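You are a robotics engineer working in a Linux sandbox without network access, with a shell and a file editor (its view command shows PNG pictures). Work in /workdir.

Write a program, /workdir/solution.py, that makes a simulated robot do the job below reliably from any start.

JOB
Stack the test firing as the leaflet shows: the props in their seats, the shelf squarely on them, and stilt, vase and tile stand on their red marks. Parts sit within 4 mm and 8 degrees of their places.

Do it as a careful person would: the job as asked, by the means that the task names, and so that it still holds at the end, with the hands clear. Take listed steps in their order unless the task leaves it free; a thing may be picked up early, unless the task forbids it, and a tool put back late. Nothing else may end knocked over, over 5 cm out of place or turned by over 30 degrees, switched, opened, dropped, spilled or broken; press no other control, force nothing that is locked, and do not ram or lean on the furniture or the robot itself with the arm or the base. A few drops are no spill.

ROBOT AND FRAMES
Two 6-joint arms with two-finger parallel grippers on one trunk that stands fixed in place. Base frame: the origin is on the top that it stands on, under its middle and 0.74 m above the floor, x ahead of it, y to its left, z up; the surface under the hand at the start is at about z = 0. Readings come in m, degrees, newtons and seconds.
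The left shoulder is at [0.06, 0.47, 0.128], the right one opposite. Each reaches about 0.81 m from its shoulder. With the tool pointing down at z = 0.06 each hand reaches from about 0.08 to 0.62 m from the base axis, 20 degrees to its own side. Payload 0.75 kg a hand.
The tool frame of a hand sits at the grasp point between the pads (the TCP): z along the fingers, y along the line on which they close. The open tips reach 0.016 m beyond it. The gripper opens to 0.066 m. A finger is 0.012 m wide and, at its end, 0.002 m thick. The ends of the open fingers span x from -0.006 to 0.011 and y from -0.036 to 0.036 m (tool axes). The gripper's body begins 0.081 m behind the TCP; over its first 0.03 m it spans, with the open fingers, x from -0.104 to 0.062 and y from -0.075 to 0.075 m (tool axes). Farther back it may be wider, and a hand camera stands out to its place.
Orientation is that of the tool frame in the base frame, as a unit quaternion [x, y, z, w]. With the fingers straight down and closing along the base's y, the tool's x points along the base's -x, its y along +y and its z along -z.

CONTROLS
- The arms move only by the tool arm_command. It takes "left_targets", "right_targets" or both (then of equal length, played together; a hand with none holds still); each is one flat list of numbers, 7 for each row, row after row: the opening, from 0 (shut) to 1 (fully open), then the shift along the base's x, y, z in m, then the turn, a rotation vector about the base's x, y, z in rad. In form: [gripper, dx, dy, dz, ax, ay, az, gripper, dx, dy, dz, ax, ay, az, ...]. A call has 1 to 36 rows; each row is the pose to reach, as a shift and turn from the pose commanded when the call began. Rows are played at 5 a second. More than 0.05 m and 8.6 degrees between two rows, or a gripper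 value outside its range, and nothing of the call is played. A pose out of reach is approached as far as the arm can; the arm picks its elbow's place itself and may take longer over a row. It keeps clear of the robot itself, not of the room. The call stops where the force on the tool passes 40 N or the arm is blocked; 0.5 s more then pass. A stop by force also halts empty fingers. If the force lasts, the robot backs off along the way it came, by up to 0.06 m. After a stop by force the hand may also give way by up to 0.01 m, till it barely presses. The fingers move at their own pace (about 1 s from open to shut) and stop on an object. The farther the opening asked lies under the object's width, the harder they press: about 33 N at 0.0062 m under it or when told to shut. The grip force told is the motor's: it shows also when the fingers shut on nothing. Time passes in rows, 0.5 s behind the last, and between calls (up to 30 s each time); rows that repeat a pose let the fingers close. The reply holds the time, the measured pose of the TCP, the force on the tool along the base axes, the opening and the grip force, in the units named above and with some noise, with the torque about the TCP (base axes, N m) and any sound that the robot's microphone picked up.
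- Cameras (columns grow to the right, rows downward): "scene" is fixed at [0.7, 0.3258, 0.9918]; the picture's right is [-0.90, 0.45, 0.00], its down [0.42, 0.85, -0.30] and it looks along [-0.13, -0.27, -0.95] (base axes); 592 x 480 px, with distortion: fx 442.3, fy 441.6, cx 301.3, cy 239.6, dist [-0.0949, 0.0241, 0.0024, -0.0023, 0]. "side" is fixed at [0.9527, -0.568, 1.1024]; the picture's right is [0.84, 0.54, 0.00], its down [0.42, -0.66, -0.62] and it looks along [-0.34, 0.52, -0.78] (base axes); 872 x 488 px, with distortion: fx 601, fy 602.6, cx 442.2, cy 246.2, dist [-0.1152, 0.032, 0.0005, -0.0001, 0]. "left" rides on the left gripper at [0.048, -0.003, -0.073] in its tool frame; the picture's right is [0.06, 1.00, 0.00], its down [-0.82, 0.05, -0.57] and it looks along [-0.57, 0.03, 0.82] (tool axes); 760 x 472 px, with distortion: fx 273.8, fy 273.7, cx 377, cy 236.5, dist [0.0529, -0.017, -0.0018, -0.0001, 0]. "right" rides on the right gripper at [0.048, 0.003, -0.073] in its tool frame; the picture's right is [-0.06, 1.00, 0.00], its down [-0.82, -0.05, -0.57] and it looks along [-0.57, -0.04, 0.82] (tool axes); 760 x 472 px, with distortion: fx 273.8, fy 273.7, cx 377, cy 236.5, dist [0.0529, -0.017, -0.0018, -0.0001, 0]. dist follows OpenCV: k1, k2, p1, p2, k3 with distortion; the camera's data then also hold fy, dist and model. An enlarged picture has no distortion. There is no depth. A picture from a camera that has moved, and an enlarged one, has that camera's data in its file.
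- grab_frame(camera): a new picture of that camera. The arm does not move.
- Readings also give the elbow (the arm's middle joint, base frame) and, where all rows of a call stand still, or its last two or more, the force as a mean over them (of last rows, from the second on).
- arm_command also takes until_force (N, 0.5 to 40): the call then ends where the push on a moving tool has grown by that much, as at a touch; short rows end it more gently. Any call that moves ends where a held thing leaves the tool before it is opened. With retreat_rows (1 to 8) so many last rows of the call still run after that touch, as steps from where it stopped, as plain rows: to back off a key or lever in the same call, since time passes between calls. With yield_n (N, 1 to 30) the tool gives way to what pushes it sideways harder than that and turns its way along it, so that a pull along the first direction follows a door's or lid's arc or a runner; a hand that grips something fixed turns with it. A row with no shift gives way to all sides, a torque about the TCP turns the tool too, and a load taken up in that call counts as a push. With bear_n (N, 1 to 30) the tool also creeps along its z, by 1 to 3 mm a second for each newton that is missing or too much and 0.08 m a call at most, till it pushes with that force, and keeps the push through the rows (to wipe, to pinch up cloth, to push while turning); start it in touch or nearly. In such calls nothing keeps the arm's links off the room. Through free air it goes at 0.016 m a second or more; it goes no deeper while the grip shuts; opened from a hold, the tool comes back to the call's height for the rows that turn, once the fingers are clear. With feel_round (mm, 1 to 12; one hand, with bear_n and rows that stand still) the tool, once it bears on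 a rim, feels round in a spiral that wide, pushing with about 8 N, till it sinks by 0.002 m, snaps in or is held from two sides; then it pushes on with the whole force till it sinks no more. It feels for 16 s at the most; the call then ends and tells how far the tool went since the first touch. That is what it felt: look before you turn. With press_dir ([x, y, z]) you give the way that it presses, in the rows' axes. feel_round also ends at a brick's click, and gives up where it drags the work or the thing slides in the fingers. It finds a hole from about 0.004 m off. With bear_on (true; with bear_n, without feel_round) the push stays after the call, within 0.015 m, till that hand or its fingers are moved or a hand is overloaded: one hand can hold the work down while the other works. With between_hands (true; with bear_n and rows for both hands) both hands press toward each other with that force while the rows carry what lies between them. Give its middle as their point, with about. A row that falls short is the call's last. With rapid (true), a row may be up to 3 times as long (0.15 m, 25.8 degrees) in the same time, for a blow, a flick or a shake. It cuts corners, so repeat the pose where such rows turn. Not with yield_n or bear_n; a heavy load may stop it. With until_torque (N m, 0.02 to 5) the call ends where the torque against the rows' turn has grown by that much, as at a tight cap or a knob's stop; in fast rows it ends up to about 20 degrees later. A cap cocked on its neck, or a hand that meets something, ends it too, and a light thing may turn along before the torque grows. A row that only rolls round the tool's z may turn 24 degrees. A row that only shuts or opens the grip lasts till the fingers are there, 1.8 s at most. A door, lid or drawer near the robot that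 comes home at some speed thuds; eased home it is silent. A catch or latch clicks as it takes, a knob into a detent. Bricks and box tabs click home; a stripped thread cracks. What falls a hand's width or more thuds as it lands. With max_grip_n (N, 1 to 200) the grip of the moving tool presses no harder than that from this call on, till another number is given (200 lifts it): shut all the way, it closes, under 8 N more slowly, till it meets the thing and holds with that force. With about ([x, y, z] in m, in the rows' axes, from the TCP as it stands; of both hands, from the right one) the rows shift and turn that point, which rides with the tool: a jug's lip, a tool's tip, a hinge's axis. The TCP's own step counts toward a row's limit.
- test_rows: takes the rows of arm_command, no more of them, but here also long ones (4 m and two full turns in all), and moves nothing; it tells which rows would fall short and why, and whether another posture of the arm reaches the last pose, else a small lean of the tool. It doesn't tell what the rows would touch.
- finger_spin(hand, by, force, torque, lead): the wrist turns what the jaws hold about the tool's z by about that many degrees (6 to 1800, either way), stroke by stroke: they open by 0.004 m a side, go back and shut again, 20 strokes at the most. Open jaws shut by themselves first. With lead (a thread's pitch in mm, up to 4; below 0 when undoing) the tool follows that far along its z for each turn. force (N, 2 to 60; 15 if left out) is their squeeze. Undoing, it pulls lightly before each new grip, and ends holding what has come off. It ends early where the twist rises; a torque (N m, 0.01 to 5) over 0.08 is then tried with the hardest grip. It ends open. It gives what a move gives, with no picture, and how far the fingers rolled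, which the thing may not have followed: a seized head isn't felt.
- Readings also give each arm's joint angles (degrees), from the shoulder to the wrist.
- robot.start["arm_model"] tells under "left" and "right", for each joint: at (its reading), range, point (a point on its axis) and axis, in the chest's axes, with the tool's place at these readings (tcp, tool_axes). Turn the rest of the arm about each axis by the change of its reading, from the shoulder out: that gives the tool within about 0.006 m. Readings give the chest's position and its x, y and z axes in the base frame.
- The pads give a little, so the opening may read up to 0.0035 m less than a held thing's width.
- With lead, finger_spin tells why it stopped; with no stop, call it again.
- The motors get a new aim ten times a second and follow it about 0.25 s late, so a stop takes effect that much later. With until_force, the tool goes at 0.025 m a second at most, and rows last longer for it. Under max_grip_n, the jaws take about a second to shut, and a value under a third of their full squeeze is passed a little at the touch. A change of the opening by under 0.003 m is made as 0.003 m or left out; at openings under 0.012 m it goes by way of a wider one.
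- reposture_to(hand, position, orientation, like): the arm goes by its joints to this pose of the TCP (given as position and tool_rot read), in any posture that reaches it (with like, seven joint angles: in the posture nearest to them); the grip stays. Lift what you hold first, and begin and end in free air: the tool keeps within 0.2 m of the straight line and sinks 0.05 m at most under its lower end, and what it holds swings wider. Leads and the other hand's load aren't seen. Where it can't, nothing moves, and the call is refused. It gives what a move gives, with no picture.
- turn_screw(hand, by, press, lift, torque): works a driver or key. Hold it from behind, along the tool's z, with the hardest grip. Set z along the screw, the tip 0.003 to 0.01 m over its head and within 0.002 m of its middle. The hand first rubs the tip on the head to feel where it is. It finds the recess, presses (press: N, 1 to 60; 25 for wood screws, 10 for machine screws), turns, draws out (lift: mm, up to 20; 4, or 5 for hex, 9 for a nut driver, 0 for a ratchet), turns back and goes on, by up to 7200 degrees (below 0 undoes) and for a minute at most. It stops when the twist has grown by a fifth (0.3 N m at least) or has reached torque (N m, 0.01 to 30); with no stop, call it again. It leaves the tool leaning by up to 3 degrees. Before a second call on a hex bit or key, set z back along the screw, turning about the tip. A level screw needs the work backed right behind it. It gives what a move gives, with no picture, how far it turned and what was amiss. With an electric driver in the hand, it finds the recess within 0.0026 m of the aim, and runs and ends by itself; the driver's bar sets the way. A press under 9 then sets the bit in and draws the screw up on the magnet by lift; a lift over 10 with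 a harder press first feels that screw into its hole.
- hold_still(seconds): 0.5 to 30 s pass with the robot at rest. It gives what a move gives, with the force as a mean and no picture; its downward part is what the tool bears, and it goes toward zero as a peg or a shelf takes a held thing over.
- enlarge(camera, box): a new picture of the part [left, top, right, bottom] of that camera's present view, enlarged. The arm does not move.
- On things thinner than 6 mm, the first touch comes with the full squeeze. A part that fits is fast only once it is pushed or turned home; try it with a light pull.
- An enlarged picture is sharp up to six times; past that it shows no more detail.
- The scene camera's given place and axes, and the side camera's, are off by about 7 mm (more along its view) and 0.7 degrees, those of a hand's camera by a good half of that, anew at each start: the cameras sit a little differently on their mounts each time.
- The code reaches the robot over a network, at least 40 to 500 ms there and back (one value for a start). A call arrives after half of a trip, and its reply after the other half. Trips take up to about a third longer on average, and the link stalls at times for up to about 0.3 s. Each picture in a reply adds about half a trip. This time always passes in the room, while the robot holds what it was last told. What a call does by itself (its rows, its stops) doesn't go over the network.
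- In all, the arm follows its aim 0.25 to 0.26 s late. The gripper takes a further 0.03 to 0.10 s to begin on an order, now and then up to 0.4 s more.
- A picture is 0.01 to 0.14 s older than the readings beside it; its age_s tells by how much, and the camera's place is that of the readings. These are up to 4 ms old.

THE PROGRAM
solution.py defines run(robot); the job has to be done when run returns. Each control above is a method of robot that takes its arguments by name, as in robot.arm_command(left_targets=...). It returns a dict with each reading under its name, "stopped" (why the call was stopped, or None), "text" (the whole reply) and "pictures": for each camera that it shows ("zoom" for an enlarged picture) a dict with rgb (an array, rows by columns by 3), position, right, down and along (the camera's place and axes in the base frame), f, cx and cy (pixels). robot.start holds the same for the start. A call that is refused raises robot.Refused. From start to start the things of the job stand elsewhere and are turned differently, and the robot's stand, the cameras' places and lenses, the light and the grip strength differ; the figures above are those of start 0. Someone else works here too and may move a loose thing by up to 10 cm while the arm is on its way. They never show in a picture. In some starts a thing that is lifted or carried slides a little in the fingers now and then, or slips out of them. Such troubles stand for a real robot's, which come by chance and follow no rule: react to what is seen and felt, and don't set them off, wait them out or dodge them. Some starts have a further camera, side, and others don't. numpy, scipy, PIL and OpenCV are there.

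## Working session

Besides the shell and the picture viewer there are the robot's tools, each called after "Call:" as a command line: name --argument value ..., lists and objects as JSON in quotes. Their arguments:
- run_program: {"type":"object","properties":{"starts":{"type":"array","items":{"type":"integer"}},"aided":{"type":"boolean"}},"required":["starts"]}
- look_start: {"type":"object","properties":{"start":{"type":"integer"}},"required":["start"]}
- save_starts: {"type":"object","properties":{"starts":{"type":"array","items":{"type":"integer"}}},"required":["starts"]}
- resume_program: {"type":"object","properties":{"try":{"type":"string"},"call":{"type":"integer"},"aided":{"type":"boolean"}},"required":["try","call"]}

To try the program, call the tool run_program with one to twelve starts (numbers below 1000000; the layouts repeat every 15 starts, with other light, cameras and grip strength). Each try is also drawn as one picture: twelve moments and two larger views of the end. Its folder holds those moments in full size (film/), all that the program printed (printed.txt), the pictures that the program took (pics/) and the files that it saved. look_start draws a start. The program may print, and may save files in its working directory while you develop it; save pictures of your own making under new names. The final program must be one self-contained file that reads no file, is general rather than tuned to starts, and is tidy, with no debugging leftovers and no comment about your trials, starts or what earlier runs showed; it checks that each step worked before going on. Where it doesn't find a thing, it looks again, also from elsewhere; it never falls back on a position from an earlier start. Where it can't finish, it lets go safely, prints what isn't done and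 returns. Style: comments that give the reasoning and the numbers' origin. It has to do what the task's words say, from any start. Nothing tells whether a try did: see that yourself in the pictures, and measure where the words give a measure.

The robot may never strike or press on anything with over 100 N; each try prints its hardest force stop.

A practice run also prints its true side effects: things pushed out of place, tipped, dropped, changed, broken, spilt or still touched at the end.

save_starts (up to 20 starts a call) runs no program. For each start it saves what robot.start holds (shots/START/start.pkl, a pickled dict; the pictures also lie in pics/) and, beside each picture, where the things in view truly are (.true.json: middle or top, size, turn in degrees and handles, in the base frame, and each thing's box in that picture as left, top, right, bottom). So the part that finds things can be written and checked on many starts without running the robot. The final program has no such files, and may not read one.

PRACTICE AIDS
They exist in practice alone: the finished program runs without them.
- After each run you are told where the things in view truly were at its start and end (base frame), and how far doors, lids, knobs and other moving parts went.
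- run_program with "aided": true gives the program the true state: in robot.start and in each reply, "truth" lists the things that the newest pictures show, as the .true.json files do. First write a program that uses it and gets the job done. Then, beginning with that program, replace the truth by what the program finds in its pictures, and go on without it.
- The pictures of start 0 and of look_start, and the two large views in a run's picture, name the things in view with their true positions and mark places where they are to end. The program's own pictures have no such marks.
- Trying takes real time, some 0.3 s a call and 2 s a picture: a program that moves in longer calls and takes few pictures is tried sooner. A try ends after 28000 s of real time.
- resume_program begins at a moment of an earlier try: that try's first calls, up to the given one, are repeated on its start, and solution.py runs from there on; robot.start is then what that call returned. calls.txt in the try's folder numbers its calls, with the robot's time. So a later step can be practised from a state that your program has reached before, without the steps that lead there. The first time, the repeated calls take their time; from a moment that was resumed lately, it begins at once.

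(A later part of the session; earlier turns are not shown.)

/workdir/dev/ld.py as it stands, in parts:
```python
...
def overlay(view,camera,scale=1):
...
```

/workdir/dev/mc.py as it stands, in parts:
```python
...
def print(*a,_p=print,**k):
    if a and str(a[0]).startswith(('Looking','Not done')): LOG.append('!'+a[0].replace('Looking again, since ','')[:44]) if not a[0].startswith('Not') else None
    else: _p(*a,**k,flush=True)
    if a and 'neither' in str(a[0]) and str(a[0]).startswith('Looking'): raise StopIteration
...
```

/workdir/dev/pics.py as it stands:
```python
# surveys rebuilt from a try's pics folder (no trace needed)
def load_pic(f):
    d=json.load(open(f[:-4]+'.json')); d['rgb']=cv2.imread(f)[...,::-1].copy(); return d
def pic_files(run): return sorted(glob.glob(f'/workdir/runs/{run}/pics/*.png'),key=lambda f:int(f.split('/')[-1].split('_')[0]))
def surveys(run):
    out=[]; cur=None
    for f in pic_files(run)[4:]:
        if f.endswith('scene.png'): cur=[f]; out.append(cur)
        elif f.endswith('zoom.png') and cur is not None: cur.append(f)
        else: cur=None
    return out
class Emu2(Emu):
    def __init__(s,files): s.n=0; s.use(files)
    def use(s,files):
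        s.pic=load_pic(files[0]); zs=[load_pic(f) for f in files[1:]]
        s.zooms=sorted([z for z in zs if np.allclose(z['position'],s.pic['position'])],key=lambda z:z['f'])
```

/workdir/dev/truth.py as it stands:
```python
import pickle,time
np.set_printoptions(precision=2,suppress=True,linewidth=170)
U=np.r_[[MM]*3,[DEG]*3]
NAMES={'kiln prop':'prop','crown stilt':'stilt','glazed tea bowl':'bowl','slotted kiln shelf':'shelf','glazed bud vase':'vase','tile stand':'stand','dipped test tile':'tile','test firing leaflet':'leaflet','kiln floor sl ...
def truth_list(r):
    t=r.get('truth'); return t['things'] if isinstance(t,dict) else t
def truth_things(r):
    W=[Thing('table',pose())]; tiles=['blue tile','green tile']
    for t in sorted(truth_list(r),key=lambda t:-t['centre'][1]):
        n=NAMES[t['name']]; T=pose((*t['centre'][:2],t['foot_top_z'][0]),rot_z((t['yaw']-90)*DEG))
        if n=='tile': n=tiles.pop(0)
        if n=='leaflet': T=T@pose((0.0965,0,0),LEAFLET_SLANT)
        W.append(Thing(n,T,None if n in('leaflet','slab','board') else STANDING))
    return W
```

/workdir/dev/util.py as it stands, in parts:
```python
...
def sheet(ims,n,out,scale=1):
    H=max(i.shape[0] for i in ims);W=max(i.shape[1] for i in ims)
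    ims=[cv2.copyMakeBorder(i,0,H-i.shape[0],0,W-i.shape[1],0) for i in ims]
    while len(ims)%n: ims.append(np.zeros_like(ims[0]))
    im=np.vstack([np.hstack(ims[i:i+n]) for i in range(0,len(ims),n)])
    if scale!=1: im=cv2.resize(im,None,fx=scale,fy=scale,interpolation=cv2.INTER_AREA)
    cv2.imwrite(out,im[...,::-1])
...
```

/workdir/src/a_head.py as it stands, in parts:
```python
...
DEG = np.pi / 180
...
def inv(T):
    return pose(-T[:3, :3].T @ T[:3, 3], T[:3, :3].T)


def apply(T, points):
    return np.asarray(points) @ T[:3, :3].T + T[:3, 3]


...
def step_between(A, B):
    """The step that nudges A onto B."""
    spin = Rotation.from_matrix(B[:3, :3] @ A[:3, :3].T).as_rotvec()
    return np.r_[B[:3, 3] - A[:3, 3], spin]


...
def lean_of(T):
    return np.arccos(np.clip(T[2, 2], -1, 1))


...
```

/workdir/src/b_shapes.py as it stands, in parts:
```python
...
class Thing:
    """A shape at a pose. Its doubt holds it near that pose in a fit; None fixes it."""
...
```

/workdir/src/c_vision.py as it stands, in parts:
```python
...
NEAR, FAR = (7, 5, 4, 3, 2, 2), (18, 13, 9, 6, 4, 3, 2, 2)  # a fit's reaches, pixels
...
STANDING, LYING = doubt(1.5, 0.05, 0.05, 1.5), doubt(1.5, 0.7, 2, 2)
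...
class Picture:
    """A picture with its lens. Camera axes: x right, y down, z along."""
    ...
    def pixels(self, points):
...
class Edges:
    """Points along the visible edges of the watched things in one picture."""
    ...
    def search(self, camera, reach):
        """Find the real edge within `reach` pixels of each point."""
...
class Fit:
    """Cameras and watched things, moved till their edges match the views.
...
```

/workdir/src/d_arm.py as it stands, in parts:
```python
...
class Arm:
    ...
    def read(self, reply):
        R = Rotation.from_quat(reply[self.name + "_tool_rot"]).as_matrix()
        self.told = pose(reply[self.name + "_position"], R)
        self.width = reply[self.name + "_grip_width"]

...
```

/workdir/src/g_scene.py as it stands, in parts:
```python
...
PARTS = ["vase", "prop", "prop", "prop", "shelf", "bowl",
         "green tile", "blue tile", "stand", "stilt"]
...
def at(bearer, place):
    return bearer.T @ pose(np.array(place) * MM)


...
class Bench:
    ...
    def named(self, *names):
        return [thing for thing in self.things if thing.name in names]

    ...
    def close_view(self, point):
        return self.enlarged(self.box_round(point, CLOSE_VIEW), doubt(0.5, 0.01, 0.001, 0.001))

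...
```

Call:
run_program --starts '[61,62,78,100,103,108]' --aided true

```text
start 61: the program ran to its end; ended at 570 s after 252 calls; force stops 0; side effects: none; picture: runs/048_start61/film.png
truly, at the start (base frame, m): kiln prop middle [0.54, -0.205, 0.044], turned 90.0 degrees; kiln prop middle [0.528, -0.143, 0.044], turned 90.0 degrees; kiln prop middle [0.54, -0.081, 0.044], turned 90.0 degrees; crown stilt middle [0.54, 0.25, 0.019], turned 90.0 degrees; glazed tea bowl middle [0.54, 0.345, 0.03], turned 90.0 degrees; slotted kiln shelf middle [0.4, 0.325, 0.047], turned 90.0 degrees; glazed bud vase middle [0.385, -0.2, 0.047], turned 90.0 degrees; tile stand middle [0.457, -0.11, 0.021], turned 90.0 degrees; dipped test tile middle [0.37, -0.06, 0.042], turned 90.0 degrees; dipped test tile middle [0.37, -0.12, 0.042], turned 90.0 degrees; test firing leaflet middle [0.19, 0.134, 0.133], turned 88.0 degrees; kiln floor slab middle [0.435, 0.09, 0.027], turned 90.0 degrees; kiln ware board middle [0.455, 0.09, 0.021], turned 90.0 degrees
truly, at the end (base frame, m): kiln prop middle [0.54, -0.205, 0.044], turned 90.0 degrees; kiln prop middle [0.528, -0.143, 0.044], turned 90.0 degrees; kiln prop middle [0.54, -0.081, 0.044], turned 90.0 degrees; crown stilt middle [0.453, 0.089, 0.049], turned -30.0 degrees; glazed tea bowl middle [0.454, 0.089, 0.074], turned -20.0 degrees; slotted kiln shelf middle [0.4, 0.325, 0.047], turned 90.0 degrees; glazed bud vase middle [0.385, -0.2, 0.047], turned 90.0 degrees; tile stand middle [0.457, -0.11, 0.021], turned 90.0 degrees; dipped test tile middle [0.37, -0.06, 0.042], turned 90.0 degrees; dipped test tile middle [0.37, -0.12, 0.042], turned 90.0 degrees
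Looking again, since the stilt is farther off than the left arm reckoned.
ENOUGH Step(name='prop', bearer='slab', place=(42, 62, 26))
looks 57 real 1209 cpu 467

start 62: the program ran to its end; ended at 199 s after 87 calls; force stops 0; side effects: none; picture: runs/048_start62/film.png
truly, at the start (base frame, m): kiln prop middle [0.54, -0.205, 0.044], turned 90.0 degrees; kiln prop middle [0.528, -0.143, 0.044], turned 90.0 degrees; kiln prop middle [0.54, -0.081, 0.044], turned 90.0 degrees; crown stilt middle [0.54, 0.25, 0.019], turned 90.0 degrees; glazed tea bowl middle [0.54, 0.345, 0.03], turned 90.0 degrees; slotted kiln shelf middle [0.4, 0.325, 0.047], turned 90.0 degrees; glazed bud vase middle [0.385, -0.2, 0.047], turned 90.0 degrees; tile stand middle [0.457, -0.11, 0.021], turned 90.0 degrees; dipped test tile middle [0.37, -0.06, 0.042], turned 90.0 degrees; dipped test tile middle [0.37, -0.12, 0.042], turned 90.0 degrees; test firing leaflet middle [0.167, 0.078, 0.133], turned 93.0 degrees; kiln floor slab middle [0.435, 0.09, 0.027], turned 90.0 degrees; kiln ware board middle [0.455, 0.09, 0.021], turned 90.0 degrees
truly, at the end (base frame, m): kiln prop middle [0.54, -0.205, 0.044], turned 90.0 degrees; kiln prop middle [0.528, -0.143, 0.044], turned 90.0 degrees; kiln prop middle [0.54, -0.081, 0.044], turned 90.0 degrees; crown stilt middle [0.407, 0.152, 0.063], turned -45.0 degrees; glazed tea bowl middle [0.54, 0.345, 0.03], turned 90.0 degrees; slotted kiln shelf middle [0.4, 0.325, 0.047], turned 90.0 degrees; glazed bud vase middle [0.385, -0.2, 0.047], turned 90.0 degrees; tile stand middle [0.457, -0.11, 0.021], turned 90.0 degrees; dipped test tile middle [0.37, -0.06, 0.042], turned 90.0 degrees; dipped test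 tile middle [0.37, -0.12, 0.042], turned 90.0 degrees
Traceback (most recent call last):
  File "solution.py", line 2286, in run
    Job(robot).run()
    ~~~~~~~~~~~~~~^^
  File "solution.py", line 2419, in _dj
    try: flip(job,rng)
         ~~~~^^^^^^^^^
  File "solution.py", line 2416, in flip
    Carry(trip,False).run(lambda:spot); b.things.remove(s); b.doubtful.add('stilt'); say('FLIPPED')
    ~~~~~^^^^^^^^^^^^
  File "solution.py", line 1850, in __init__
    self.bench, self.start = self.hand.bench, trip.thing.T
                             ^^^^^^^^^^^^^^^
AttributeError: 'NoneType' object has no attribute 'bench'
looks 15 real 867 cpu 321

start 78: the program ran to its end; ended at 569 s after 265 calls; force stops 0; side effects: none; picture: runs/048_start78/film.png
truly, at the start (base frame, m): kiln prop middle [0.54, -0.205, 0.044], turned 90.0 degrees; kiln prop middle [0.528, -0.143, 0.044], turned 90.0 degrees; kiln prop middle [0.54, -0.081, 0.044], turned 90.0 degrees; crown stilt middle [0.54, 0.25, 0.019], turned 90.0 degrees; glazed tea bowl middle [0.54, 0.345, 0.03], turned 90.0 degrees; slotted kiln shelf middle [0.4, 0.325, 0.047], turned 90.0 degrees; glazed bud vase middle [0.385, -0.2, 0.047], turned 90.0 degrees; tile stand middle [0.457, -0.11, 0.021], turned 90.0 degrees; dipped test tile middle [0.37, -0.06, 0.042], turned 90.0 degrees; dipped test tile middle [0.37, -0.12, 0.042], turned 90.0 degrees; kiln floor slab middle [0.435, 0.09, 0.027], turned 90.0 degrees; test firing leaflet middle [0.167, 0.009, 0.133], turned 89.0 degrees; kiln ware board middle [0.455, 0.09, 0.021], turned 90.0 degrees
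truly, at the end (base frame, m): kiln prop middle [0.54, -0.205, 0.044], turned 90.0 degrees; kiln prop middle [0.528, -0.143, 0.044], turned 90.0 degrees; kiln prop middle [0.54, -0.081, 0.044], turned 90.0 degrees; crown stilt middle [0.454, 0.09, 0.049], turned -154.0 degrees; glazed tea bowl middle [0.453, 0.089, 0.074], turned -1.0 degrees; slotted kiln shelf middle [0.4, 0.325, 0.047], turned 90.0 degrees; glazed bud vase middle [0.385, -0.2, 0.047], turned 90.0 degrees; tile stand middle [0.457, -0.11, 0.021], turned 90.0 degrees; dipped test tile middle [0.37, -0.06, 0.042], turned 90.0 degrees; dipped test tile middle [0.37, -0.12, 0.042], turned 90.0 degrees
Looking again, since the left camera does not show what was expected.
ENOUGH Step(name='prop', bearer='slab', place=(42, 62, 26))
looks 58 real 816 cpu 198

start 100: the program ran to its end; ended at 528 s after 200 calls; force stops 0; side effects: none; picture: runs/048_start100/film.png
truly, at the start (base frame, m): kiln prop middle [0.54, -0.305, 0.044], turned 90.0 degrees; kiln prop middle [0.528, -0.243, 0.044], turned 90.0 degrees; kiln prop middle [0.54, -0.181, 0.044], turned 90.0 degrees; crown stilt middle [0.54, 0.15, 0.019], turned 90.0 degrees; glazed tea bowl middle [0.54, 0.245, 0.03], turned 90.0 degrees; slotted kiln shelf middle [0.4, 0.225, 0.047], turned 90.0 degrees; glazed bud vase middle [0.385, -0.3, 0.047], turned 90.0 degrees; tile stand middle [0.457, -0.21, 0.021], turned 90.0 degrees; dipped test tile middle [0.37, -0.16, 0.042], turned 90.0 degrees; dipped test tile middle [0.37, -0.22, 0.042], turned 90.0 degrees; test firing leaflet middle [0.186, 0.094, 0.133], turned 92.0 degrees; kiln floor slab middle [0.435, -0.01, 0.027], turned 90.0 degrees; kiln ware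 board middle [0.455, -0.01, 0.021], turned 90.0 degrees
truly, at the end (base frame, m): kiln prop middle [0.54, -0.305, 0.044], turned 90.0 degrees; kiln prop middle [0.528, -0.243, 0.044], turned 90.0 degrees; kiln prop middle [0.54, -0.181, 0.044], turned 90.0 degrees; crown stilt middle [0.453, -0.009, 0.049], turned 89.0 degrees; glazed tea bowl middle [0.454, -0.012, 0.074], turned 18.0 degrees; slotted kiln shelf middle [0.4, 0.225, 0.047], turned 90.0 degrees; glazed bud vase middle [0.385, -0.3, 0.047], turned 90.0 degrees; tile stand middle [0.457, -0.21, 0.021], turned 90.0 degrees; dipped test tile middle [0.37, -0.16, 0.042], turned 90.0 degrees; dipped test tile middle [0.37, -0.22, 0.042], turned 90.0 degrees
ENOUGH Step(name='prop', bearer='slab', place=(42, 62, 26))
looks 45 real 813 cpu 212

start 103: the program ran to its end; ended at 728 s after 286 calls; force stops 0; side effects: none; picture: runs/048_start103/film.png
truly, at the start (base frame, m): kiln prop middle [0.54, -0.205, 0.044], turned 90.0 degrees; kiln prop middle [0.528, -0.143, 0.044], turned 90.0 degrees; kiln prop middle [0.54, -0.081, 0.044], turned 90.0 degrees; crown stilt middle [0.54, 0.25, 0.019], turned 90.0 degrees; glazed tea bowl middle [0.54, 0.345, 0.03], turned 90.0 degrees; slotted kiln shelf middle [0.4, 0.325, 0.047], turned 90.0 degrees; glazed bud vase middle [0.385, -0.2, 0.047], turned 90.0 degrees; tile stand middle [0.457, -0.11, 0.021], turned 90.0 degrees; dipped test tile middle [0.37, -0.06, 0.042], turned 90.0 degrees; dipped test tile middle [0.37, -0.12, 0.042], turned 90.0 degrees; test firing leaflet middle [0.172, 0.124, 0.133], turned 94.0 degrees; kiln floor slab middle [0.435, 0.09, 0.027], turned 90.0 degrees; kiln ware board middle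 [0.455, 0.09, 0.021], turned 90.0 degrees
truly, at the end (base frame, m): kiln prop middle [0.54, -0.205, 0.044], turned 90.0 degrees; kiln prop middle [0.528, -0.143, 0.044], turned 90.0 degrees; kiln prop middle [0.54, -0.081, 0.044], turned 90.0 degrees; crown stilt middle [0.453, 0.089, 0.049], turned -152.0 degrees; glazed tea bowl middle [0.454, 0.089, 0.074], turned -51.0 degrees; slotted kiln shelf middle [0.4, 0.325, 0.047], turned 90.0 degrees; glazed bud vase middle [0.385, -0.2, 0.047], turned 90.0 degrees; tile stand middle [0.457, -0.11, 0.021], turned 90.0 degrees; dipped test tile middle [0.37, -0.06, 0.042], turned 90.0 degrees; dipped test tile middle [0.37, -0.12, 0.042], turned 90.0 degrees
flip: the stilt lies otherwise than it seemed
Looking again, since the stilt is not where it was.
ENOUGH Step(name='prop', bearer='slab', place=(42, 62, 26))
looks 49 real 1444 cpu 688

start 108: the program ran to its end; ended at 550 s after 258 calls; force stops 0; side effects: none; picture: runs/048_start108/film.png
truly, at the start (base frame, m): kiln prop middle [0.54, -0.205, 0.044], turned 90.0 degrees; kiln prop middle [0.528, -0.143, 0.044], turned 90.0 degrees; kiln prop middle [0.54, -0.081, 0.044], turned 90.0 degrees; crown stilt middle [0.54, 0.25, 0.019], turned 90.0 degrees; glazed tea bowl middle [0.54, 0.345, 0.03], turned 90.0 degrees; slotted kiln shelf middle [0.4, 0.325, 0.047], turned 90.0 degrees; glazed bud vase middle [0.385, -0.2, 0.047], turned 90.0 degrees; tile stand middle [0.457, -0.11, 0.021], turned 90.0 degrees; dipped test tile middle [0.37, -0.06, 0.042], turned 90.0 degrees; dipped test tile middle [0.37, -0.12, 0.042], turned 90.0 degrees; test firing leaflet middle [0.167, 0.009, 0.133], turned 89.0 degrees; kiln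 floor slab middle [0.435, 0.09, 0.027], turned 90.0 degrees; kiln ware board middle [0.455, 0.09, 0.021], turned 90.0 degrees
truly, at the end (base frame, m): kiln prop middle [0.54, -0.205, 0.044], turned 90.0 degrees; kiln prop middle [0.528, -0.143, 0.044], turned 90.0 degrees; kiln prop middle [0.54, -0.081, 0.044], turned 90.0 degrees; crown stilt middle [0.453, 0.089, 0.049], turned -151.0 degrees; glazed tea bowl middle [0.452, 0.089, 0.074], turned 130.0 degrees; slotted kiln shelf middle [0.4, 0.325, 0.047], turned 90.0 degrees; glazed bud vase middle [0.385, -0.2, 0.047], turned 90.0 degrees; tile stand middle [0.457, -0.11, 0.021], turned 90.0 degrees; dipped test tile middle [0.37, -0.06, 0.042], turned 90.0 degrees; dipped test tile middle [0.37, -0.12, 0.042], turned 90.0 degrees
Looking again, since the stilt lies otherwise than it seemed.
ENOUGH Step(name='prop', bearer='slab', place=(42, 62, 26))
looks 57 real 1066 cpu 343
```

```bash
cd /workdir && for s in 61 62 78 100 103 108; do echo "== $s"; grep -E "CARRY|STATE|TROUBLE|FLIPPED|STOPPED" runs/048_start$s/trace.txt | cut -c1-200; done
```

```text
== 61
STATE missing [] doubtful set() | stilt 0 e [ 0.5  0.9 -0.1] -0.4 tl 0; | TRUE [0.54, 0.25, 0.019] y90.0 t0;
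CARRY stilt left cost 2.1 tilt -20 w 42 call 30 t 71
STATE missing [] doubtful set() | stilt 92 e [-0.3 -0.7 -0.3] 57.6 tl 90; | TRUE [0.407, 0.153, 0.063] y-45.0 t90;
CARRY stilt left cost 3.1 tilt -135 w 42 call 63 t 136
FLIPPED
STATE missing [] doubtful set() | stilt 177 e [-0.4 -0.2  0.3] -3.7 tl 180; | TRUE [0.56, 0.218, 0.019] y104.0 t180;
CARRY stilt left cost 4.4 tilt -135 w 42 call 100 t 247
TROUBLE the stilt is farther off than the left arm reckoned
STATE missing [] doubtful set() | stilt 177 e [-0.3 -0.1  0.1] -25.4 tl 180; | TRUE [0.56, 0.218, 0.019] y104.0 t180;
CARRY stilt left cost 4.8 tilt -135 w 42 call 118 t 311
STATE missing [] doubtful set() | stilt 88 e [0.5 0.8 0.2] -59.4 tl 90; | TRUE [0.431, 0.157, 0.063] y135.0 t90;
CARRY stilt left cost 2.9 tilt -45 w 42 call 154 t 396
STATE missing [] doubtful set() | stilt 0 e [-0.4  0.3 -0. ] 0.2 tl 0; | TRUE [0.454, 0.089, 0.049] y-126.0 t0;
CARRY stilt left cost 3.2 tilt -10 w 42 call 187 t 456
STATE missing [] doubtful set() | stilt 0 e [-0. -0. -0.] -0.1 tl 0; | TRUE [0.453, 0.089, 0.049] y-30.0 t0;
CARRY bowl left cost 0.0 tilt -10 w 57 call 221 t 519
STATE missing [] doubtful set() | stilt 0 e [-0. -0. -0.] -0.1 tl 0; | TRUE [0.453, 0.089, 0.049] y-30.0 t0;
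== 62
STATE missing [] doubtful set() | stilt 0 e [ 0.6  0.7 -0.2] -0.2 tl 0; | TRUE [0.54, 0.25, 0.019] y90.0 t0;
CARRY stilt left cost 2.1 tilt -20 w 42 call 31 t 78
STATE missing [] doubtful set() | stilt 90 e [-178.   -20.5  -42. ] 47.1 tl 90; | TRUE [0.407, 0.152, 0.063] y-45.0 t90;
== 78
STATE missing [] doubtful set() | stilt 0 e [0.5 1.  0.1] 0.3 tl 0; | TRUE [0.54, 0.25, 0.019] y90.0 t0;
CARRY stilt left cost 2.1 tilt -20 w 42 call 33 t 76
STATE missing [] doubtful set() | stilt 90 e [-0.1 -0.9 -0.1] 59.4 tl 90; | TRUE [0.408, 0.153, 0.063] y-45.0 t90;
CARRY stilt left cost 3.8 tilt -135 w 42 call 66 t 142
FLIPPED
STATE missing [] doubtful set() | stilt 179 e [ 0.4 -0.6 -0.1] -6.1 tl 180; | TRUE [0.559, 0.204, 0.019] y78.0 t180;
CARRY stilt left cost 3.3 tilt -135 w 42 call 105 t 216
STATE missing [] doubtful set() | stilt 89 e [ 0.5 -0.6 -0. ] 59.9 tl 90; | TRUE [0.391, 0.137, 0.063] y-50.0 t90;
CARRY stilt left cost 2.9 tilt -45 w 42 call 138 t 332
STATE missing [] doubtful set() | stilt 0 e [ 0.2 -0.2 -0. ] -0.0 tl 0; | TRUE [0.454, 0.09, 0.049] y-126.0 t0;
CARRY stilt left cost 2.3 tilt 0 w 42 call 175 t 408
STATE missing [] doubtful set() | stilt 0 e [ 0.1 -0.3 -0. ] 0.1 tl 0; | TRUE [0.454, 0.09, 0.049] y-154.0 t0;
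CARRY bowl left cost 0.0 tilt 10 w 57 call 208 t 470
TROUBLE the left camera does not show what was expected
STATE missing [] doubtful set() | stilt 0 e [ 0.1 -0.3 -0. ] -0.3 tl 0; | TRUE [0.454, 0.09, 0.049] y-154.0 t0;
CARRY bowl left cost 0.0 tilt -10 w 57 call 222 t 491
STATE missing [] doubtful set() | stilt 0 e [-0.4 -1.5 -0. ] -0.2 tl 0; | TRUE [0.454, 0.09, 0.049] y-154.0 t0;
== 100
STATE missing [] doubtful set() | stilt 0 e [ 0.2  1.1 -0.2] 0.1 tl 0; | TRUE [0.54, 0.15, 0.019] y90.0 t0;
CARRY stilt left cost 3.0 tilt -20 w 42 call 27 t 76
STATE missing [] doubtful set() | stilt 90 e [ 0.6  0.6 -0.1] 59.2 tl 90; | TRUE [0.406, 0.052, 0.063] y-45.0 t90;
CARRY stilt right cost 4.0 tilt -135 w 42 call 61 t 154
FLIPPED
STATE missing [] doubtful set() | stilt 179 e [ 0.7  0.  -0.2] -38.9 tl 180; | TRUE [0.386, 0.058, 0.049] y-145.0 t180;
CARRY stilt left cost 4.2 tilt -135 w 42 call 100 t 248
STATE missing [] doubtful set() | stilt 91 e [ 0.6 -0.7 -0.1] 0.1 tl 90; | TRUE [0.402, -0.079, 0.063] y45.0 t90;
CARRY stilt right cost 2.9 tilt -45 w 42 call 133 t 367
STATE missing [] doubtful set() | stilt 0 e [ 0.5 -0.2  0. ] 1.3 tl 0; | TRUE [0.453, -0.009, 0.049] y89.0 t0;
CARRY bowl left cost 0.3 tilt -20 w 57 call 166 t 443
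STATE missing [] doubtful set() | stilt 0 e [ 0.5 -0.2  0. ] 1.3 tl 0; | TRUE [0.453, -0.009, 0.049] y89.0 t0;
== 103
STATE missing [] doubtful set() | stilt 0 e [ 0.5  0.  -0.1] 0.0 tl 0; | TRUE [0.54, 0.25, 0.019] y90.0 t0;
CARRY stilt left cost 2.1 tilt -20 w 42 call 30 t 85
STATE missing [] doubtful set() | stilt 91 e [ 1.3  0.7 -0.3] 59.2 tl 90; | TRUE [0.407, 0.152, 0.063] y-45.0 t90;
CARRY stilt right cost 3.4 tilt -135 w 42 call 63 t 167
TROUBLE the stilt lies otherwise than it seemed
STATE missing [] doubtful set() | stilt 118 e [-134.1 -137.5  -44.1] -24.3 tl 90; | TRUE [0.408, 0.15, 0.063] y-46.0 t90;
CARRY stilt left cost 3.3 tilt -90 w 42 call 110 t 247
TROUBLE the stilt is not where it was
STATE missing ['stilt'] doubtful {'stilt'} |  | TRUE [0.408, 0.15, 0.063] y-46.0 t90;
CARRY stilt left cost 2.9 tilt -45 w 42 call 159 t 450
STATE missing [] doubtful set() | stilt 0 e [0.3 1.  0. ] -15.8 tl 0; | TRUE [0.453, 0.089, 0.049] y-162.0 t0;
CARRY stilt left cost 2.3 tilt 0 w 42 call 220 t 551
STATE missing [] doubtful set() | stilt 0 e [-0.2  0.7 -0. ] 1.1 tl 0; | TRUE [0.453, 0.089, 0.049] y-152.0 t0;
CARRY bowl left cost 0.0 tilt -10 w 57 call 254 t 660
STATE missing [] doubtful set() | stilt 0 e [ 0.3  1.5 -0. ] 1.1 tl 0; | TRUE [0.453, 0.089, 0.049] y-152.0 t0;
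== 108
STATE missing [] doubtful set() | stilt 0 e [ 0.4  0.7 -0. ] -0.5 tl 0; | TRUE [0.54, 0.25, 0.019] y90.0 t0;
CARRY stilt left cost 2.1 tilt -20 w 42 call 29 t 72
STATE missing [] doubtful set() | stilt 91 e [ 0.   0.4 -0.1] 59.7 tl 90; | TRUE [0.407, 0.152, 0.063] y-45.0 t90;
CARRY stilt left cost 3.1 tilt -135 w 42 call 63 t 148
FLIPPED
STATE missing [] doubtful set() | stilt 179 e [-0.3 -0.1 -0.3] -41.8 tl 180; | TRUE [0.388, 0.142, 0.049] y15.0 t180;
CARRY stilt left cost 2.5 tilt -120 w 42 call 101 t 220
TROUBLE the stilt lies otherwise than it seemed
STATE missing [] doubtful set() | stilt 179 e [-0.2 -0.2 -0.2] 12.8 tl 180; | TRUE [0.388, 0.142, 0.049] y15.0 t180;
CARRY stilt left cost 3.4 tilt -135 w 42 call 117 t 275
STATE missing [] doubtful set() | stilt 89 e [1.2 1.  0.1] 59.0 tl 90; | TRUE [0.403, 0.14, 0.063] y-45.0 t90;
CARRY stilt left cost 2.9 tilt -45 w 42 call 151 t 371
STATE missing [] doubtful set() | stilt 0 e [-0.2  0.5  0. ] 1.2 tl 0; | TRUE [0.454, 0.09, 0.049] y-127.0 t0;
CARRY stilt left cost 2.3 tilt 0 w 42 call 192 t 446
STATE missing [] doubtful set() | stilt 0 e [ 0.5 -0.4 -0. ] 0.8 tl 0; | TRUE [0.453, 0.09, 0.049] y-151.0 t0;
CARRY bowl left cost 0.0 tilt -10 w 57 call 226 t 501
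STATE missing [] doubtful set() | stilt 0 e [ 0.5  0.6 -0. ] 0.8 tl 0; | TRUE [0.453, 0.089, 0.049] y-151.0 t0;
```

```bash
cd /workdir && export OMP_NUM_THREADS=1 && grep -n -E "SURVEY|TROUBLE" runs/048_start62/trace.txt runs/048_start103/trace.txt | cut -c1-170; cat > dev/t87.py <<'E'
# RUN:survey - the close view of that survey, with the stilt fitted from its true pose
exec(open('/workdir/dev/ld.py').read()); exec(open('/workdir/dev/emu.py').read()); exec(open('/workdir/dev/pics.py').read()); ims=[]
for a in sys.argv[1:]:
    run,k=a.split(':'); k=int(k); rec=pickle.load(open(f'/workdir/runs/{run}/scenes.pkl','rb'))[k]
    b=Bench(Emu2(surveys(run)[k])); b.camera=rec['camera']; b.things=[Thing(n,T.copy(),(STANDING if lean_of(T)<3*DEG else LYING) if n in PARTS else None) for n,T in rec['things']]; b.whole=Picture(b.robot.pic)
    s=b.named('stilt')[0]; v=b.close_view(at(b.named('slab')[0],(0,0,70))[:3,3])
    f=Fit([v],b.things,b.things[1:3]+[s],NEAR); t=f.seen[s]; print(a,t.points,'%.2f'%t.share,step_between(s.T,t.T)/U)
    e=Edges(v,f.camera,list(f.seen.values()),[t]); e.search(f.camera,2); x,y=v.picture.pixels(apply(inv(f.camera),t.middle)).astype(int)
    ims+=[cv2.resize(v.picture.rgb,None,fx=2,fy=2,interpolation=cv2.INTER_CUBIC)[max(2*y-130,0):2*y+130,max(2*x-130,0):2*x+130],overlay(e,f.camera,2)[max(2*y-130,0):2*y+130,max(2*x-130,0):2*x+130]]
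sheet(ims,6,'/workdir/v/a.png')
E
python dev/t87.py 048_start62:1 048_start103:1 048_start103:2 048_start61:1 048_start61:4 048_start78:1 048_start78:3 048_start100:1 048_start100:3 048_start108:1 048_start108:4
```

```text
runs/048_start62/trace.txt:3:SURVEY#0 cpu 9 z8 missing [] new  
runs/048_start62/trace.txt:44:SURVEY#1 cpu 14 z7 missing [] new ['stilt'] 
runs/048_start103/trace.txt:3:SURVEY#0 cpu 9 z7 missing [] new  
runs/048_start103/trace.txt:44:SURVEY#1 cpu 1 z5 missing [] new [] stilt[-31.7  57.8]
runs/048_start103/trace.txt:58:TROUBLE the stilt lies otherwise than it seemed
runs/048_start103/trace.txt:62:SURVEY#2 cpu 1 z5 missing [] new [] stilt[-31.9  55.9]
runs/048_start103/trace.txt:73:TROUBLE the stilt is not where it was
runs/048_start103/trace.txt:75:SURVEY#3 cpu 1 z5 missing [] new [] 
runs/048_start103/trace.txt:114:SURVEY#4 cpu 1 z5 missing [] new [] stilt[18.1  0. ]
runs/048_start103/trace.txt:143:SURVEY#5 cpu 1 z5 missing [] new [] stilt[17.8 -0.3]
runs/048_start103/trace.txt:168:SURVEY#6 cpu 1 z4 missing [] new [] bowl[18.6  0.4] stilt[18.3  0.5]
048_start62:1 107 0.22 [ 1.16  0.36 -0.13 -1.75  1.73 -1.01]
048_start103:1 107 0.61 [ 1.07  1.55 -0.12 -1.02  0.98  0.67]
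048_start103:2 108 0.65 [ 0.26 -0.36 -0.02  0.63  0.15 -0.04]
048_start61:1 105 0.54 [ 1.55  0.92 -0.11 -1.41  1.21  1.62]
048_start61:4 120 0.51 [ 0.41  0.41 -0.03 -1.32  1.28  0.73]
048_start78:1 113 0.91 [ 2.34  0.64 -0.13 -0.36 -0.45 -2.78]
048_start78:3 78 0.67 [ 0.71 -0.81 -0.11  0.38 -0.65  0.07]
048_start100:1 102 0.70 [ 1.01  0.37 -0.07  0.05  0.05  0.19]
048_start100:3 106 0.67 [ 0.65  0.07 -0.06  0.4   0.72  0.08]
048_start108:1 98 0.69 [ 0.61  1.    0.05 -0.79  0.75  0.4 ]
048_start108:4 110 0.63 [-0.01 -0.26 -0.03 -0.85  0.89 -0.15]
```

View /workdir/v/a.png

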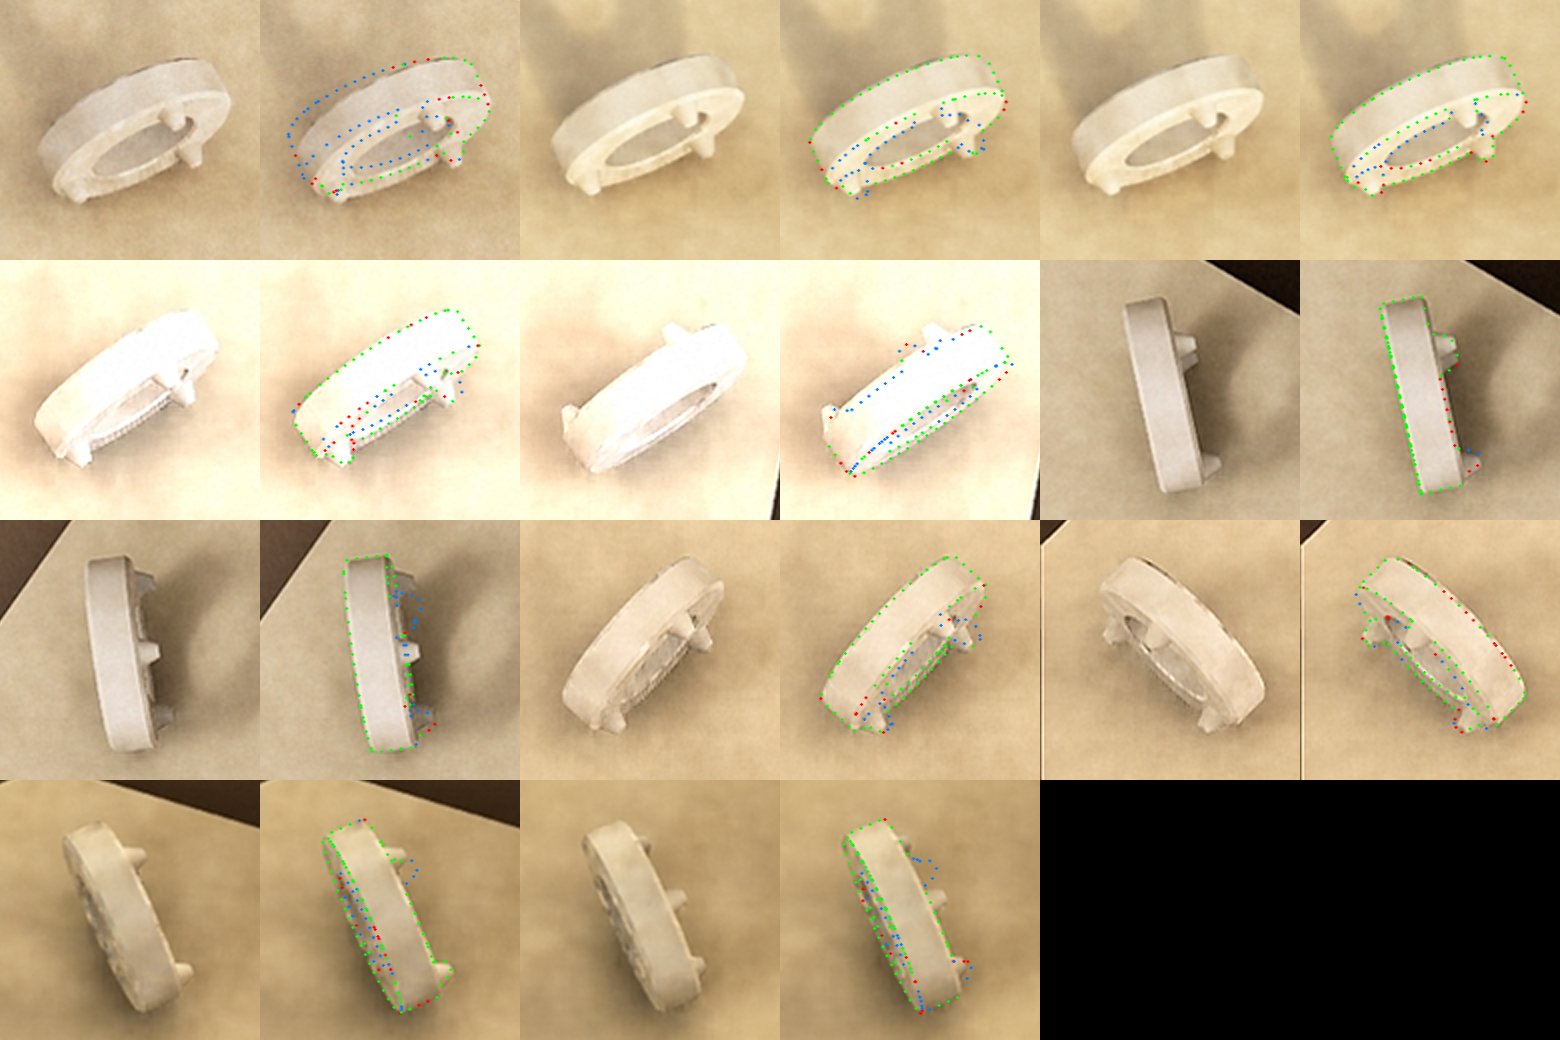

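```bash
cd /workdir && export OMP_NUM_THREADS=1 && sed -n 4,62p runs/048_start103/trace.txt | grep -v slide | cut -c1-220; echo; sed -n 20,44p runs/048_start62/trace.txt | grep -v slide | cut -c1-220; echo; sed -n 100,125p runs/048_start103/trace.txt | grep -v slide | cut -c1-220
```

```text
  mount left 1.00
  travel left [43.11  4.16 88.97 -0.   66.87 43.11] miss [ 0.65 -2.69 -2.91  0.22 -0.05 -0.2 ] w 65.9 F [-1.5  2.2 -1.1]
  look#0 t38 l sh 0.92 corr [ -1.67 -11.18  -0.85  -0.83   2.35   0.55] cpu 0.6    
  travel left [ 28.69  -8.91 104.26  -1.76  63.53  28.14] miss [-1.06  0.66  1.   -0.09 -0.09 -0.02] w 65.9 F [ 5.9 -4.6  2.4]
  look#1 t42 l sh 0.91 corr [-0.81 -0.78 -0.74 -0.06  0.08  0.04] cpu 0.3    
  travel left [33.92  2.69 90.83 -1.89 65.32 33.37] miss [-1.1   0.47 -1.14  0.42  0.05 -0.2 ] w 65.9 F [-4.2  3.6 -2.5]
  look#2 t45 l sh 0.92 corr [ 0.17  0.37  0.   -0.06  0.06  0.08] cpu 0.3    
  travel left [-17.74 -18.34 107.16   0.    91.18 -17.74] miss [-1.3  -0.2   1.2  -0.11 -0.46 -0.  ] w 65.9 F [5.2 0.6 1.7]
  mount right 1.00
  travel right [52.68 26.92 55.77 -0.   77.31 52.68] miss [-0.62  1.17 -3.46 -0.33  0.18 -0.24] w 65.9 F [-5.2 -7.2 -3. ]
  look#3 t65 r sh 0.87 corr [-8.72 -9.9   8.63  3.8  -0.2  -2.97] cpu 3.0    
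  travel right [43.49 13.09 77.66 -1.22 72.4  40.21] miss [ 0.61 -0.27  0.25 -0.19  0.14 -0.25] w 65.9 F [5.3 6.2 1.9]
  look#4 t71 r sh 0.93 corr [-0.8  -0.49  0.26 -0.12 -0.1   0.05] cpu 0.3    
  travel right [46.13 29.68 52.17 -1.01 81.28 42.92] miss [-1.87  1.69 -0.8   0.03  0.07  0.16] w 65.9 F [-5.7 -6.6 -3.9]
  look#5 t74 r sh 0.94 corr [ 0.35  0.   -0.52  0.03  0.09 -0.1 ] cpu 0.4    
  travel right [-17.74 -18.34 107.16   0.    91.18 -17.74] miss [-1.    0.9   1.2  -0.23 -0.57  0.23] w 65.9 F [ 5.4 -0.4  2.3]
STATE missing [] doubtful set() | stilt 0 e [ 0.5  0.  -0.1] 0.0 tl 0; | TRUE [0.54, 0.25, 0.019] y90.0 t0;
CARRY stilt left cost 2.1 tilt -20 w 42 call 30 t 85
  fingers 60 -> 60.0 moved [-2.    0.2  -0.4   0.11  0.11  0.11] F [-0.1  0.5  0.2]
  travel left [16.5  40.66 52.97 17.28 90.22 75.08] miss [ 0.12 -0.2  -0.73 -0.08  0.11 -0.06] w 60.0 F [-9.5  3.5 -1.3]
  look#6 t98 l sh 0.92 corr [-0.5  -0.86 -0.22  0.18  0.17 -0.16] cpu 0.3 | stilt 115 0.88 e [ 0.3 -0.2 -0.1] 0.0 tl 0   
  travel left [16.37 42.17 59.46 17.53 82.48 72.36] miss [-1.18 -0.89 -2.31  0.09  0.29  0.22] w 60.0 F [-2.6  1.1  1.3]
  look#7 t101 l sh 0.94 corr [-0.28 -0.8  -0.33 -0.1  -0.   -0.11] cpu 0.3 | stilt 157 0.79 e [ 0.2 -1.  -0.1] -0.0 tl 0   
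  look#8 t104 l sh 0.92 corr [ 0.19 -0.18  0.26  0.02 -0.03  0.01] cpu 0.3 | stilt 173 0.82 e [ 0.1 -0.9 -0.1] -0.2 tl 0   
  fingers 0 -> 41.0 moved [-0.9  -0.3  -0.9  -0.25  0.1  -0.36] F [-3.9  0.4  2.4]
  look#9 t109 l sh 0.89 corr [ 0.37  0.15 -0.22  0.02 -0.04  0.03] cpu 0.2 | stilt 171 0.78 e [ 0.3 -0.8 -0.1] -0.1 tl 0   
 PUT call 41
  travel left [  21.09   44.37   73.68   58.8    98.94 -126.02] miss [ 1.14  0.16  4.71 -0.18  0.04  0.08] w 41.0 F [0.5 0.2 3. ]
  look#10 t125 l sh 0.83 1V corr [ 0.35  0.48  0.2  -0.49  0.1  -0.42] cpu 1.5 | stilt 169 0.64 e [-0.4  0.   0.3] 58.3 tl 91 off [ 1.6  1.1 27.4 -0.7  0.1 -0.3]  
  look#11 t130 l sh 0.71 2V 92 0.72 corr [-0.34 -0.44  0.32  0.06  0.08 -0.07] cpu 4.4 | stilt 172 0.63 e [0.7 0.7 0.7] 59.4 tl 90 off [-0.3 -0.3  5.7  0.   0.3  0.2]  
  look#12 t137 l sh 0.63 2V 91 0.65 corr [ 0.42  0.05 -0.    0.01 -0.01 -0.03] cpu 6.0 | stilt 170 0.64 e [0.1 0.6 0.3] 59.3 tl 90 off [ 0.1 -0.4  0.4 -0.4 -0.1 -0.3]  LOW board:40:0.00
  fingers 60 -> 59.8 moved [ 1.2  -0.1  -1.4   0.13 -0.5  -0.06] F [-2.5  0.6  1. ]
  look#13 t149 l sh 0.73 corr [ 0.32  0.08 -0.04 -0.08  0.13  0.11] cpu 7.7 | stilt 153 0.59 e [ 0.2 -0.9 -0.7] 58.9 tl 90   
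  travel left [-17.74 -18.34 107.16   0.    91.18 -17.74] miss [-0.2   0.9   1.1   0.11 -0.46  0.  ] w 59.8 F [3.7 0.1 2.7]
SURVEY#1 cpu 1 z5 missing [] new [] stilt[-31.7  57.8]
STATE missing [] doubtful set() | stilt 91 e [ 1.3  0.7 -0.3] 59.2 tl 90; | TRUE [0.407, 0.152, 0.063] y-45.0 t90;
CARRY stilt right cost 3.4 tilt -135 w 42 call 63 t 167
  fingers 54 -> 54.1 moved [-3.2  -0.8   0.1  -0.    0.23 -0.  ] F [-1.8  1.2 -1.3]
  travel right [  65.49   46.62   54.34  -23.74   42.7  -149.47] miss [ 1.77 -1.44 -3.91 -0.39  0.2  -0.1 ] w 54.1 F [0.4 1.2 2. ]
  look#14 t189 r sh 0.91 corr [-1.51  1.26  0.03  0.05  0.06  0.21] cpu 0.6 | stilt 137 0.74 e [ 0.7  0.5 -0.5] 59.5 tl 90   
  look#15 t196 r sh 0.89 corr [-0.26 -0.22  0.35  0.03  0.03 -0.01] cpu 0.3 | stilt 148 0.75 e [ 0.6  0.6 -0.6] 59.7 tl 90   
  fingers 0 -> 41.9 moved [-0.4  -1.7  -1.4  -0.04  0.41 -0.34] F [-1.7 -2.9  0.6]
  look#16 t203 r sh 0.87 corr [-0.21 -0.09  0.01 -0.    0.01 -0.04] cpu 6.4 | stilt 141 0.86 e [ 0.9  1.1 -2.4] 45.1 tl 90   
TROUBLE the stilt lies otherwise than it seemed
  fingers 54 -> 53.9 moved [ 0.5   0.    2.2   0.18 -0.04 -0.07] F [ 2.3  5.1 -1.3]
  travel right [-17.74 -18.34 107.16   0.    91.18 -17.74] miss [-1.2   1.    2.3   0.   -0.57  0.  ] w 53.9 F [ 4.2 -2.1  1.6]
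SURVEY#2 cpu 1 z5 missing [] new [] stilt[-31.9  55.9]

STATE missing [] doubtful set() | stilt 0 e [ 0.6  0.7 -0.2] -0.2 tl 0; | TRUE [0.54, 0.25, 0.019] y90.0 t0;
CARRY stilt left cost 2.1 tilt -20 w 42 call 31 t 78
  fingers 60 -> 59.8 moved [-2.    0.4  -0.2  -0.    0.    0.23] F [2.3 0.9 0.7]
  travel left [16.29 40.67 52.68 17.65 90.4  75.56] miss [-0.78  0.54 -0.55  0.13 -0.15 -0.09] w 59.8 F [-8.1  3.4 -0.1]
  look#6 t88 l sh 0.97 corr [ 0.21 -0.56  1.17  0.14  0.12 -0.03] cpu 0.2 | stilt 119 0.85 e [ 0.2 -0.1 -0.2] -0.0 tl 0   
  travel left [16.29 42.11 59.59 17.91 82.34 72.88] miss [-0.36 -0.48 -1.12  0.17  0.49  0.48] w 59.8 F [ 1.1 -0.2  2. ]
  look#7 t91 l sh 0.90 corr [-0.12  0.17 -0.45  0.03  0.1   0.01] cpu 0.5 | stilt 166 0.67 e [ 0.3  0.1 -0.2] -0.3 tl 0   
  look#8 t94 l sh 0.86 corr [ 0.09  0.08  0.02 -0.02  0.02  0.09] cpu 0.6 | stilt 191 0.73 e [ 0.3 -0.  -0.2] -0.2 tl 0   
  fingers 0 -> 40.8 moved [ 0.2  -0.2  -0.2   0.05 -0.12 -0.14] F [ 3.7 -0.8  2.9]
  look#9 t99 l sh 0.88 corr [ 0.27  0.33 -0.13 -0.04 -0.    0.08] cpu 0.2 | stilt 185 0.77 e [ 0.4  0.5 -0.2] 0.3 tl 0   
 PUT call 42
  travel left [  21.08   44.31   73.57   59.15   98.85 -125.84] miss [-0.73 -0.15  4.11 -0.51 -0.23 -0.06] w 40.8 F [1.7 0.  2.2]
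  look#10 t115 l sh 0.79 2V 89 0.72 corr [ 0.66  0.39  0.42 -0.38  0.15 -0.11] cpu 2.9 | stilt 187 0.56 e [0.4 0.5 0.6] 58.1 tl 91 off [-0.6 -0.4 26.7 -0.9 -0.1 -0.2]  
  look#11 t120 l sh 0.73 2V 92 0.77 corr [ 0.01 -0.34  0.16  0.07 -0.   -0.03] cpu 2.3 | stilt 185 0.56 e [0.4 0.7 0.1] -59.7 tl 90 off [ 0.4 -0.3  6.1  0.3 -0.   0.1]  
  look#12 t125 l sh 0.63 2V 93 0.61 corr [-0.01  0.05  0.38  0.    0.06  0.02] cpu 5.9 | stilt 187 0.50 e [0.2 0.8 0.6] 59.0 tl 90 off [ 0.2 -0.2  0.6 -0.2  0.3 -0.1]  
  fingers 60 -> 59.8 moved [ 0.7   0.2  -2.9   0.25 -0.27  0.21] F [ 1.3 -0.5  1.8]
  look#13 t136 l sh 0.65 corr [ 0.42  0.36 -0.07  0.02  0.    0.03] cpu 5.0 | stilt 150 0.74 e [-1.6 -1.6 -1. ] 49.5 tl 90   
  travel left [-17.74 -18.34 107.16   0.    91.18 -17.74] miss [-0.4   0.5   0.1   0.23 -0.23  0.11] w 59.8 F [4.6 0.9 2.1]
SURVEY#1 cpu 14 z7 missing [] new ['stilt'] 

 PUT call 170
  travel left [ 58.43  27.2   91.48 -53.47  46.7  -92.98] miss [ 0.78  0.62  2.23  0.01 -0.22  0.07] w 42.1 F [ 0.6 -0.6  2.6]
  look#28 t497 l sh 0.90 2V 155 0.63 corr [ 0.07 -1.12  1.57  0.3   0.1  -0.05] cpu 0.5 | stilt 173 0.61 e [-0.4  0.1 -0.3] 11.6 tl 4 off [ 0.6 -0.9 26.7  0.2 -0.3 -0.4]  
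  look#29 t501 l sh 0.84 2V 158 0.61 corr [-0.2   0.09 -0.1   0.14  0.02 -0.03] cpu 1.6 | stilt 177 0.53 e [ 0.3  0.1 -0.5] 11.5 tl 4 off [-1.7  0.1  7.5 -0.1  0.1 -0.5]  
  look#30 t507 l sh 0.88 1V corr [ 0.03 -0.29  0.1  -0.07  0.06 -0.03] cpu 1.2 | stilt 170 0.64 e [ 0.5  0.2 -0.4] 11.7 tl 5 off [-0.5 -0.8  6.6 -0.2 -0.1 -0.3]  
  look#31 t512 l sh 0.88 1V corr [-0.12 -0.04  0.37 -0.04  0.01  0.06] cpu 1.2 | stilt 178 0.63 e [-0.4  0.1 -0.9] 11.7 tl 5 off [-0.3 -0.9  1.1 -0.2 -0.1 -0.3]  
  fingers 54 -> 53.9 moved [ 0.9   1.6   0.2   0.29 -0.12  0.49] F [-3.1  4.   5.9]
  look#32 t518 l sh 0.93 corr [-0.03 -0.31  0.11  0.03 -0.15 -0.02] cpu 0.2 | stilt 153 0.78 e [-0.   0.7 -0.1] 12.0 tl 0   
  travel left [-17.74 -18.34 107.16   0.    91.18 -17.74] miss [-0.5  -0.3   2.6   0.34 -0.8  -0.11] w 54.1 F [ 5.  -0.2  2.2]
SURVEY#4 cpu 1 z5 missing [] new [] stilt[18.1  0. ]
  travel left [45.15  8.44 76.33 -2.12 73.82 44.76] miss [ 1.27  0.42 -3.36  0.45  0.31  0.28] w 54.1 F [-4.6  5.  -3.4]
  look#33 t542 l sh 0.94 corr [ 0.59  0.26  0.89 -0.2  -0.2   0.07] cpu 0.3 | stilt 76 0.76 e [ 0.1  0.8 -0. ] 0.0 tl 0   
  travel left [-17.74 -18.34 107.16   0.    91.18 -17.74] miss [-0.   -2.3   0.9  -0.11 -0.46 -0.11] w 54.1 F [4.5 0.4 2.1]
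STATE missing [] doubtful set() | stilt 0 e [0.3 1.  0. ] -15.8 tl 0; | TRUE [0.453, 0.089, 0.049] y-162.0 t0;
CARRY stilt left cost 2.3 tilt 0 w 42 call 220 t 551
  fingers 60 -> 60.2 moved [-2.2   0.7  -0.6   0.11 -0.    0.  ] F [0.2 0.1 0.2]
  travel left [ 45.01  41.5   52.04  -2.22  85.12 121.23] miss [ 2.01  2.69 -1.62 -0.01  0.07  0.04] w 60.2 F [ 1.  -1.9  2.3]
  look#34 t613 l sh 0.92 corr [-0.51 -0.01 -0.08  0.16 -0.26  0.07] cpu 0.5 | stilt 157 0.75 e [0.  0.8 0. ] -15.7 tl 0   
```

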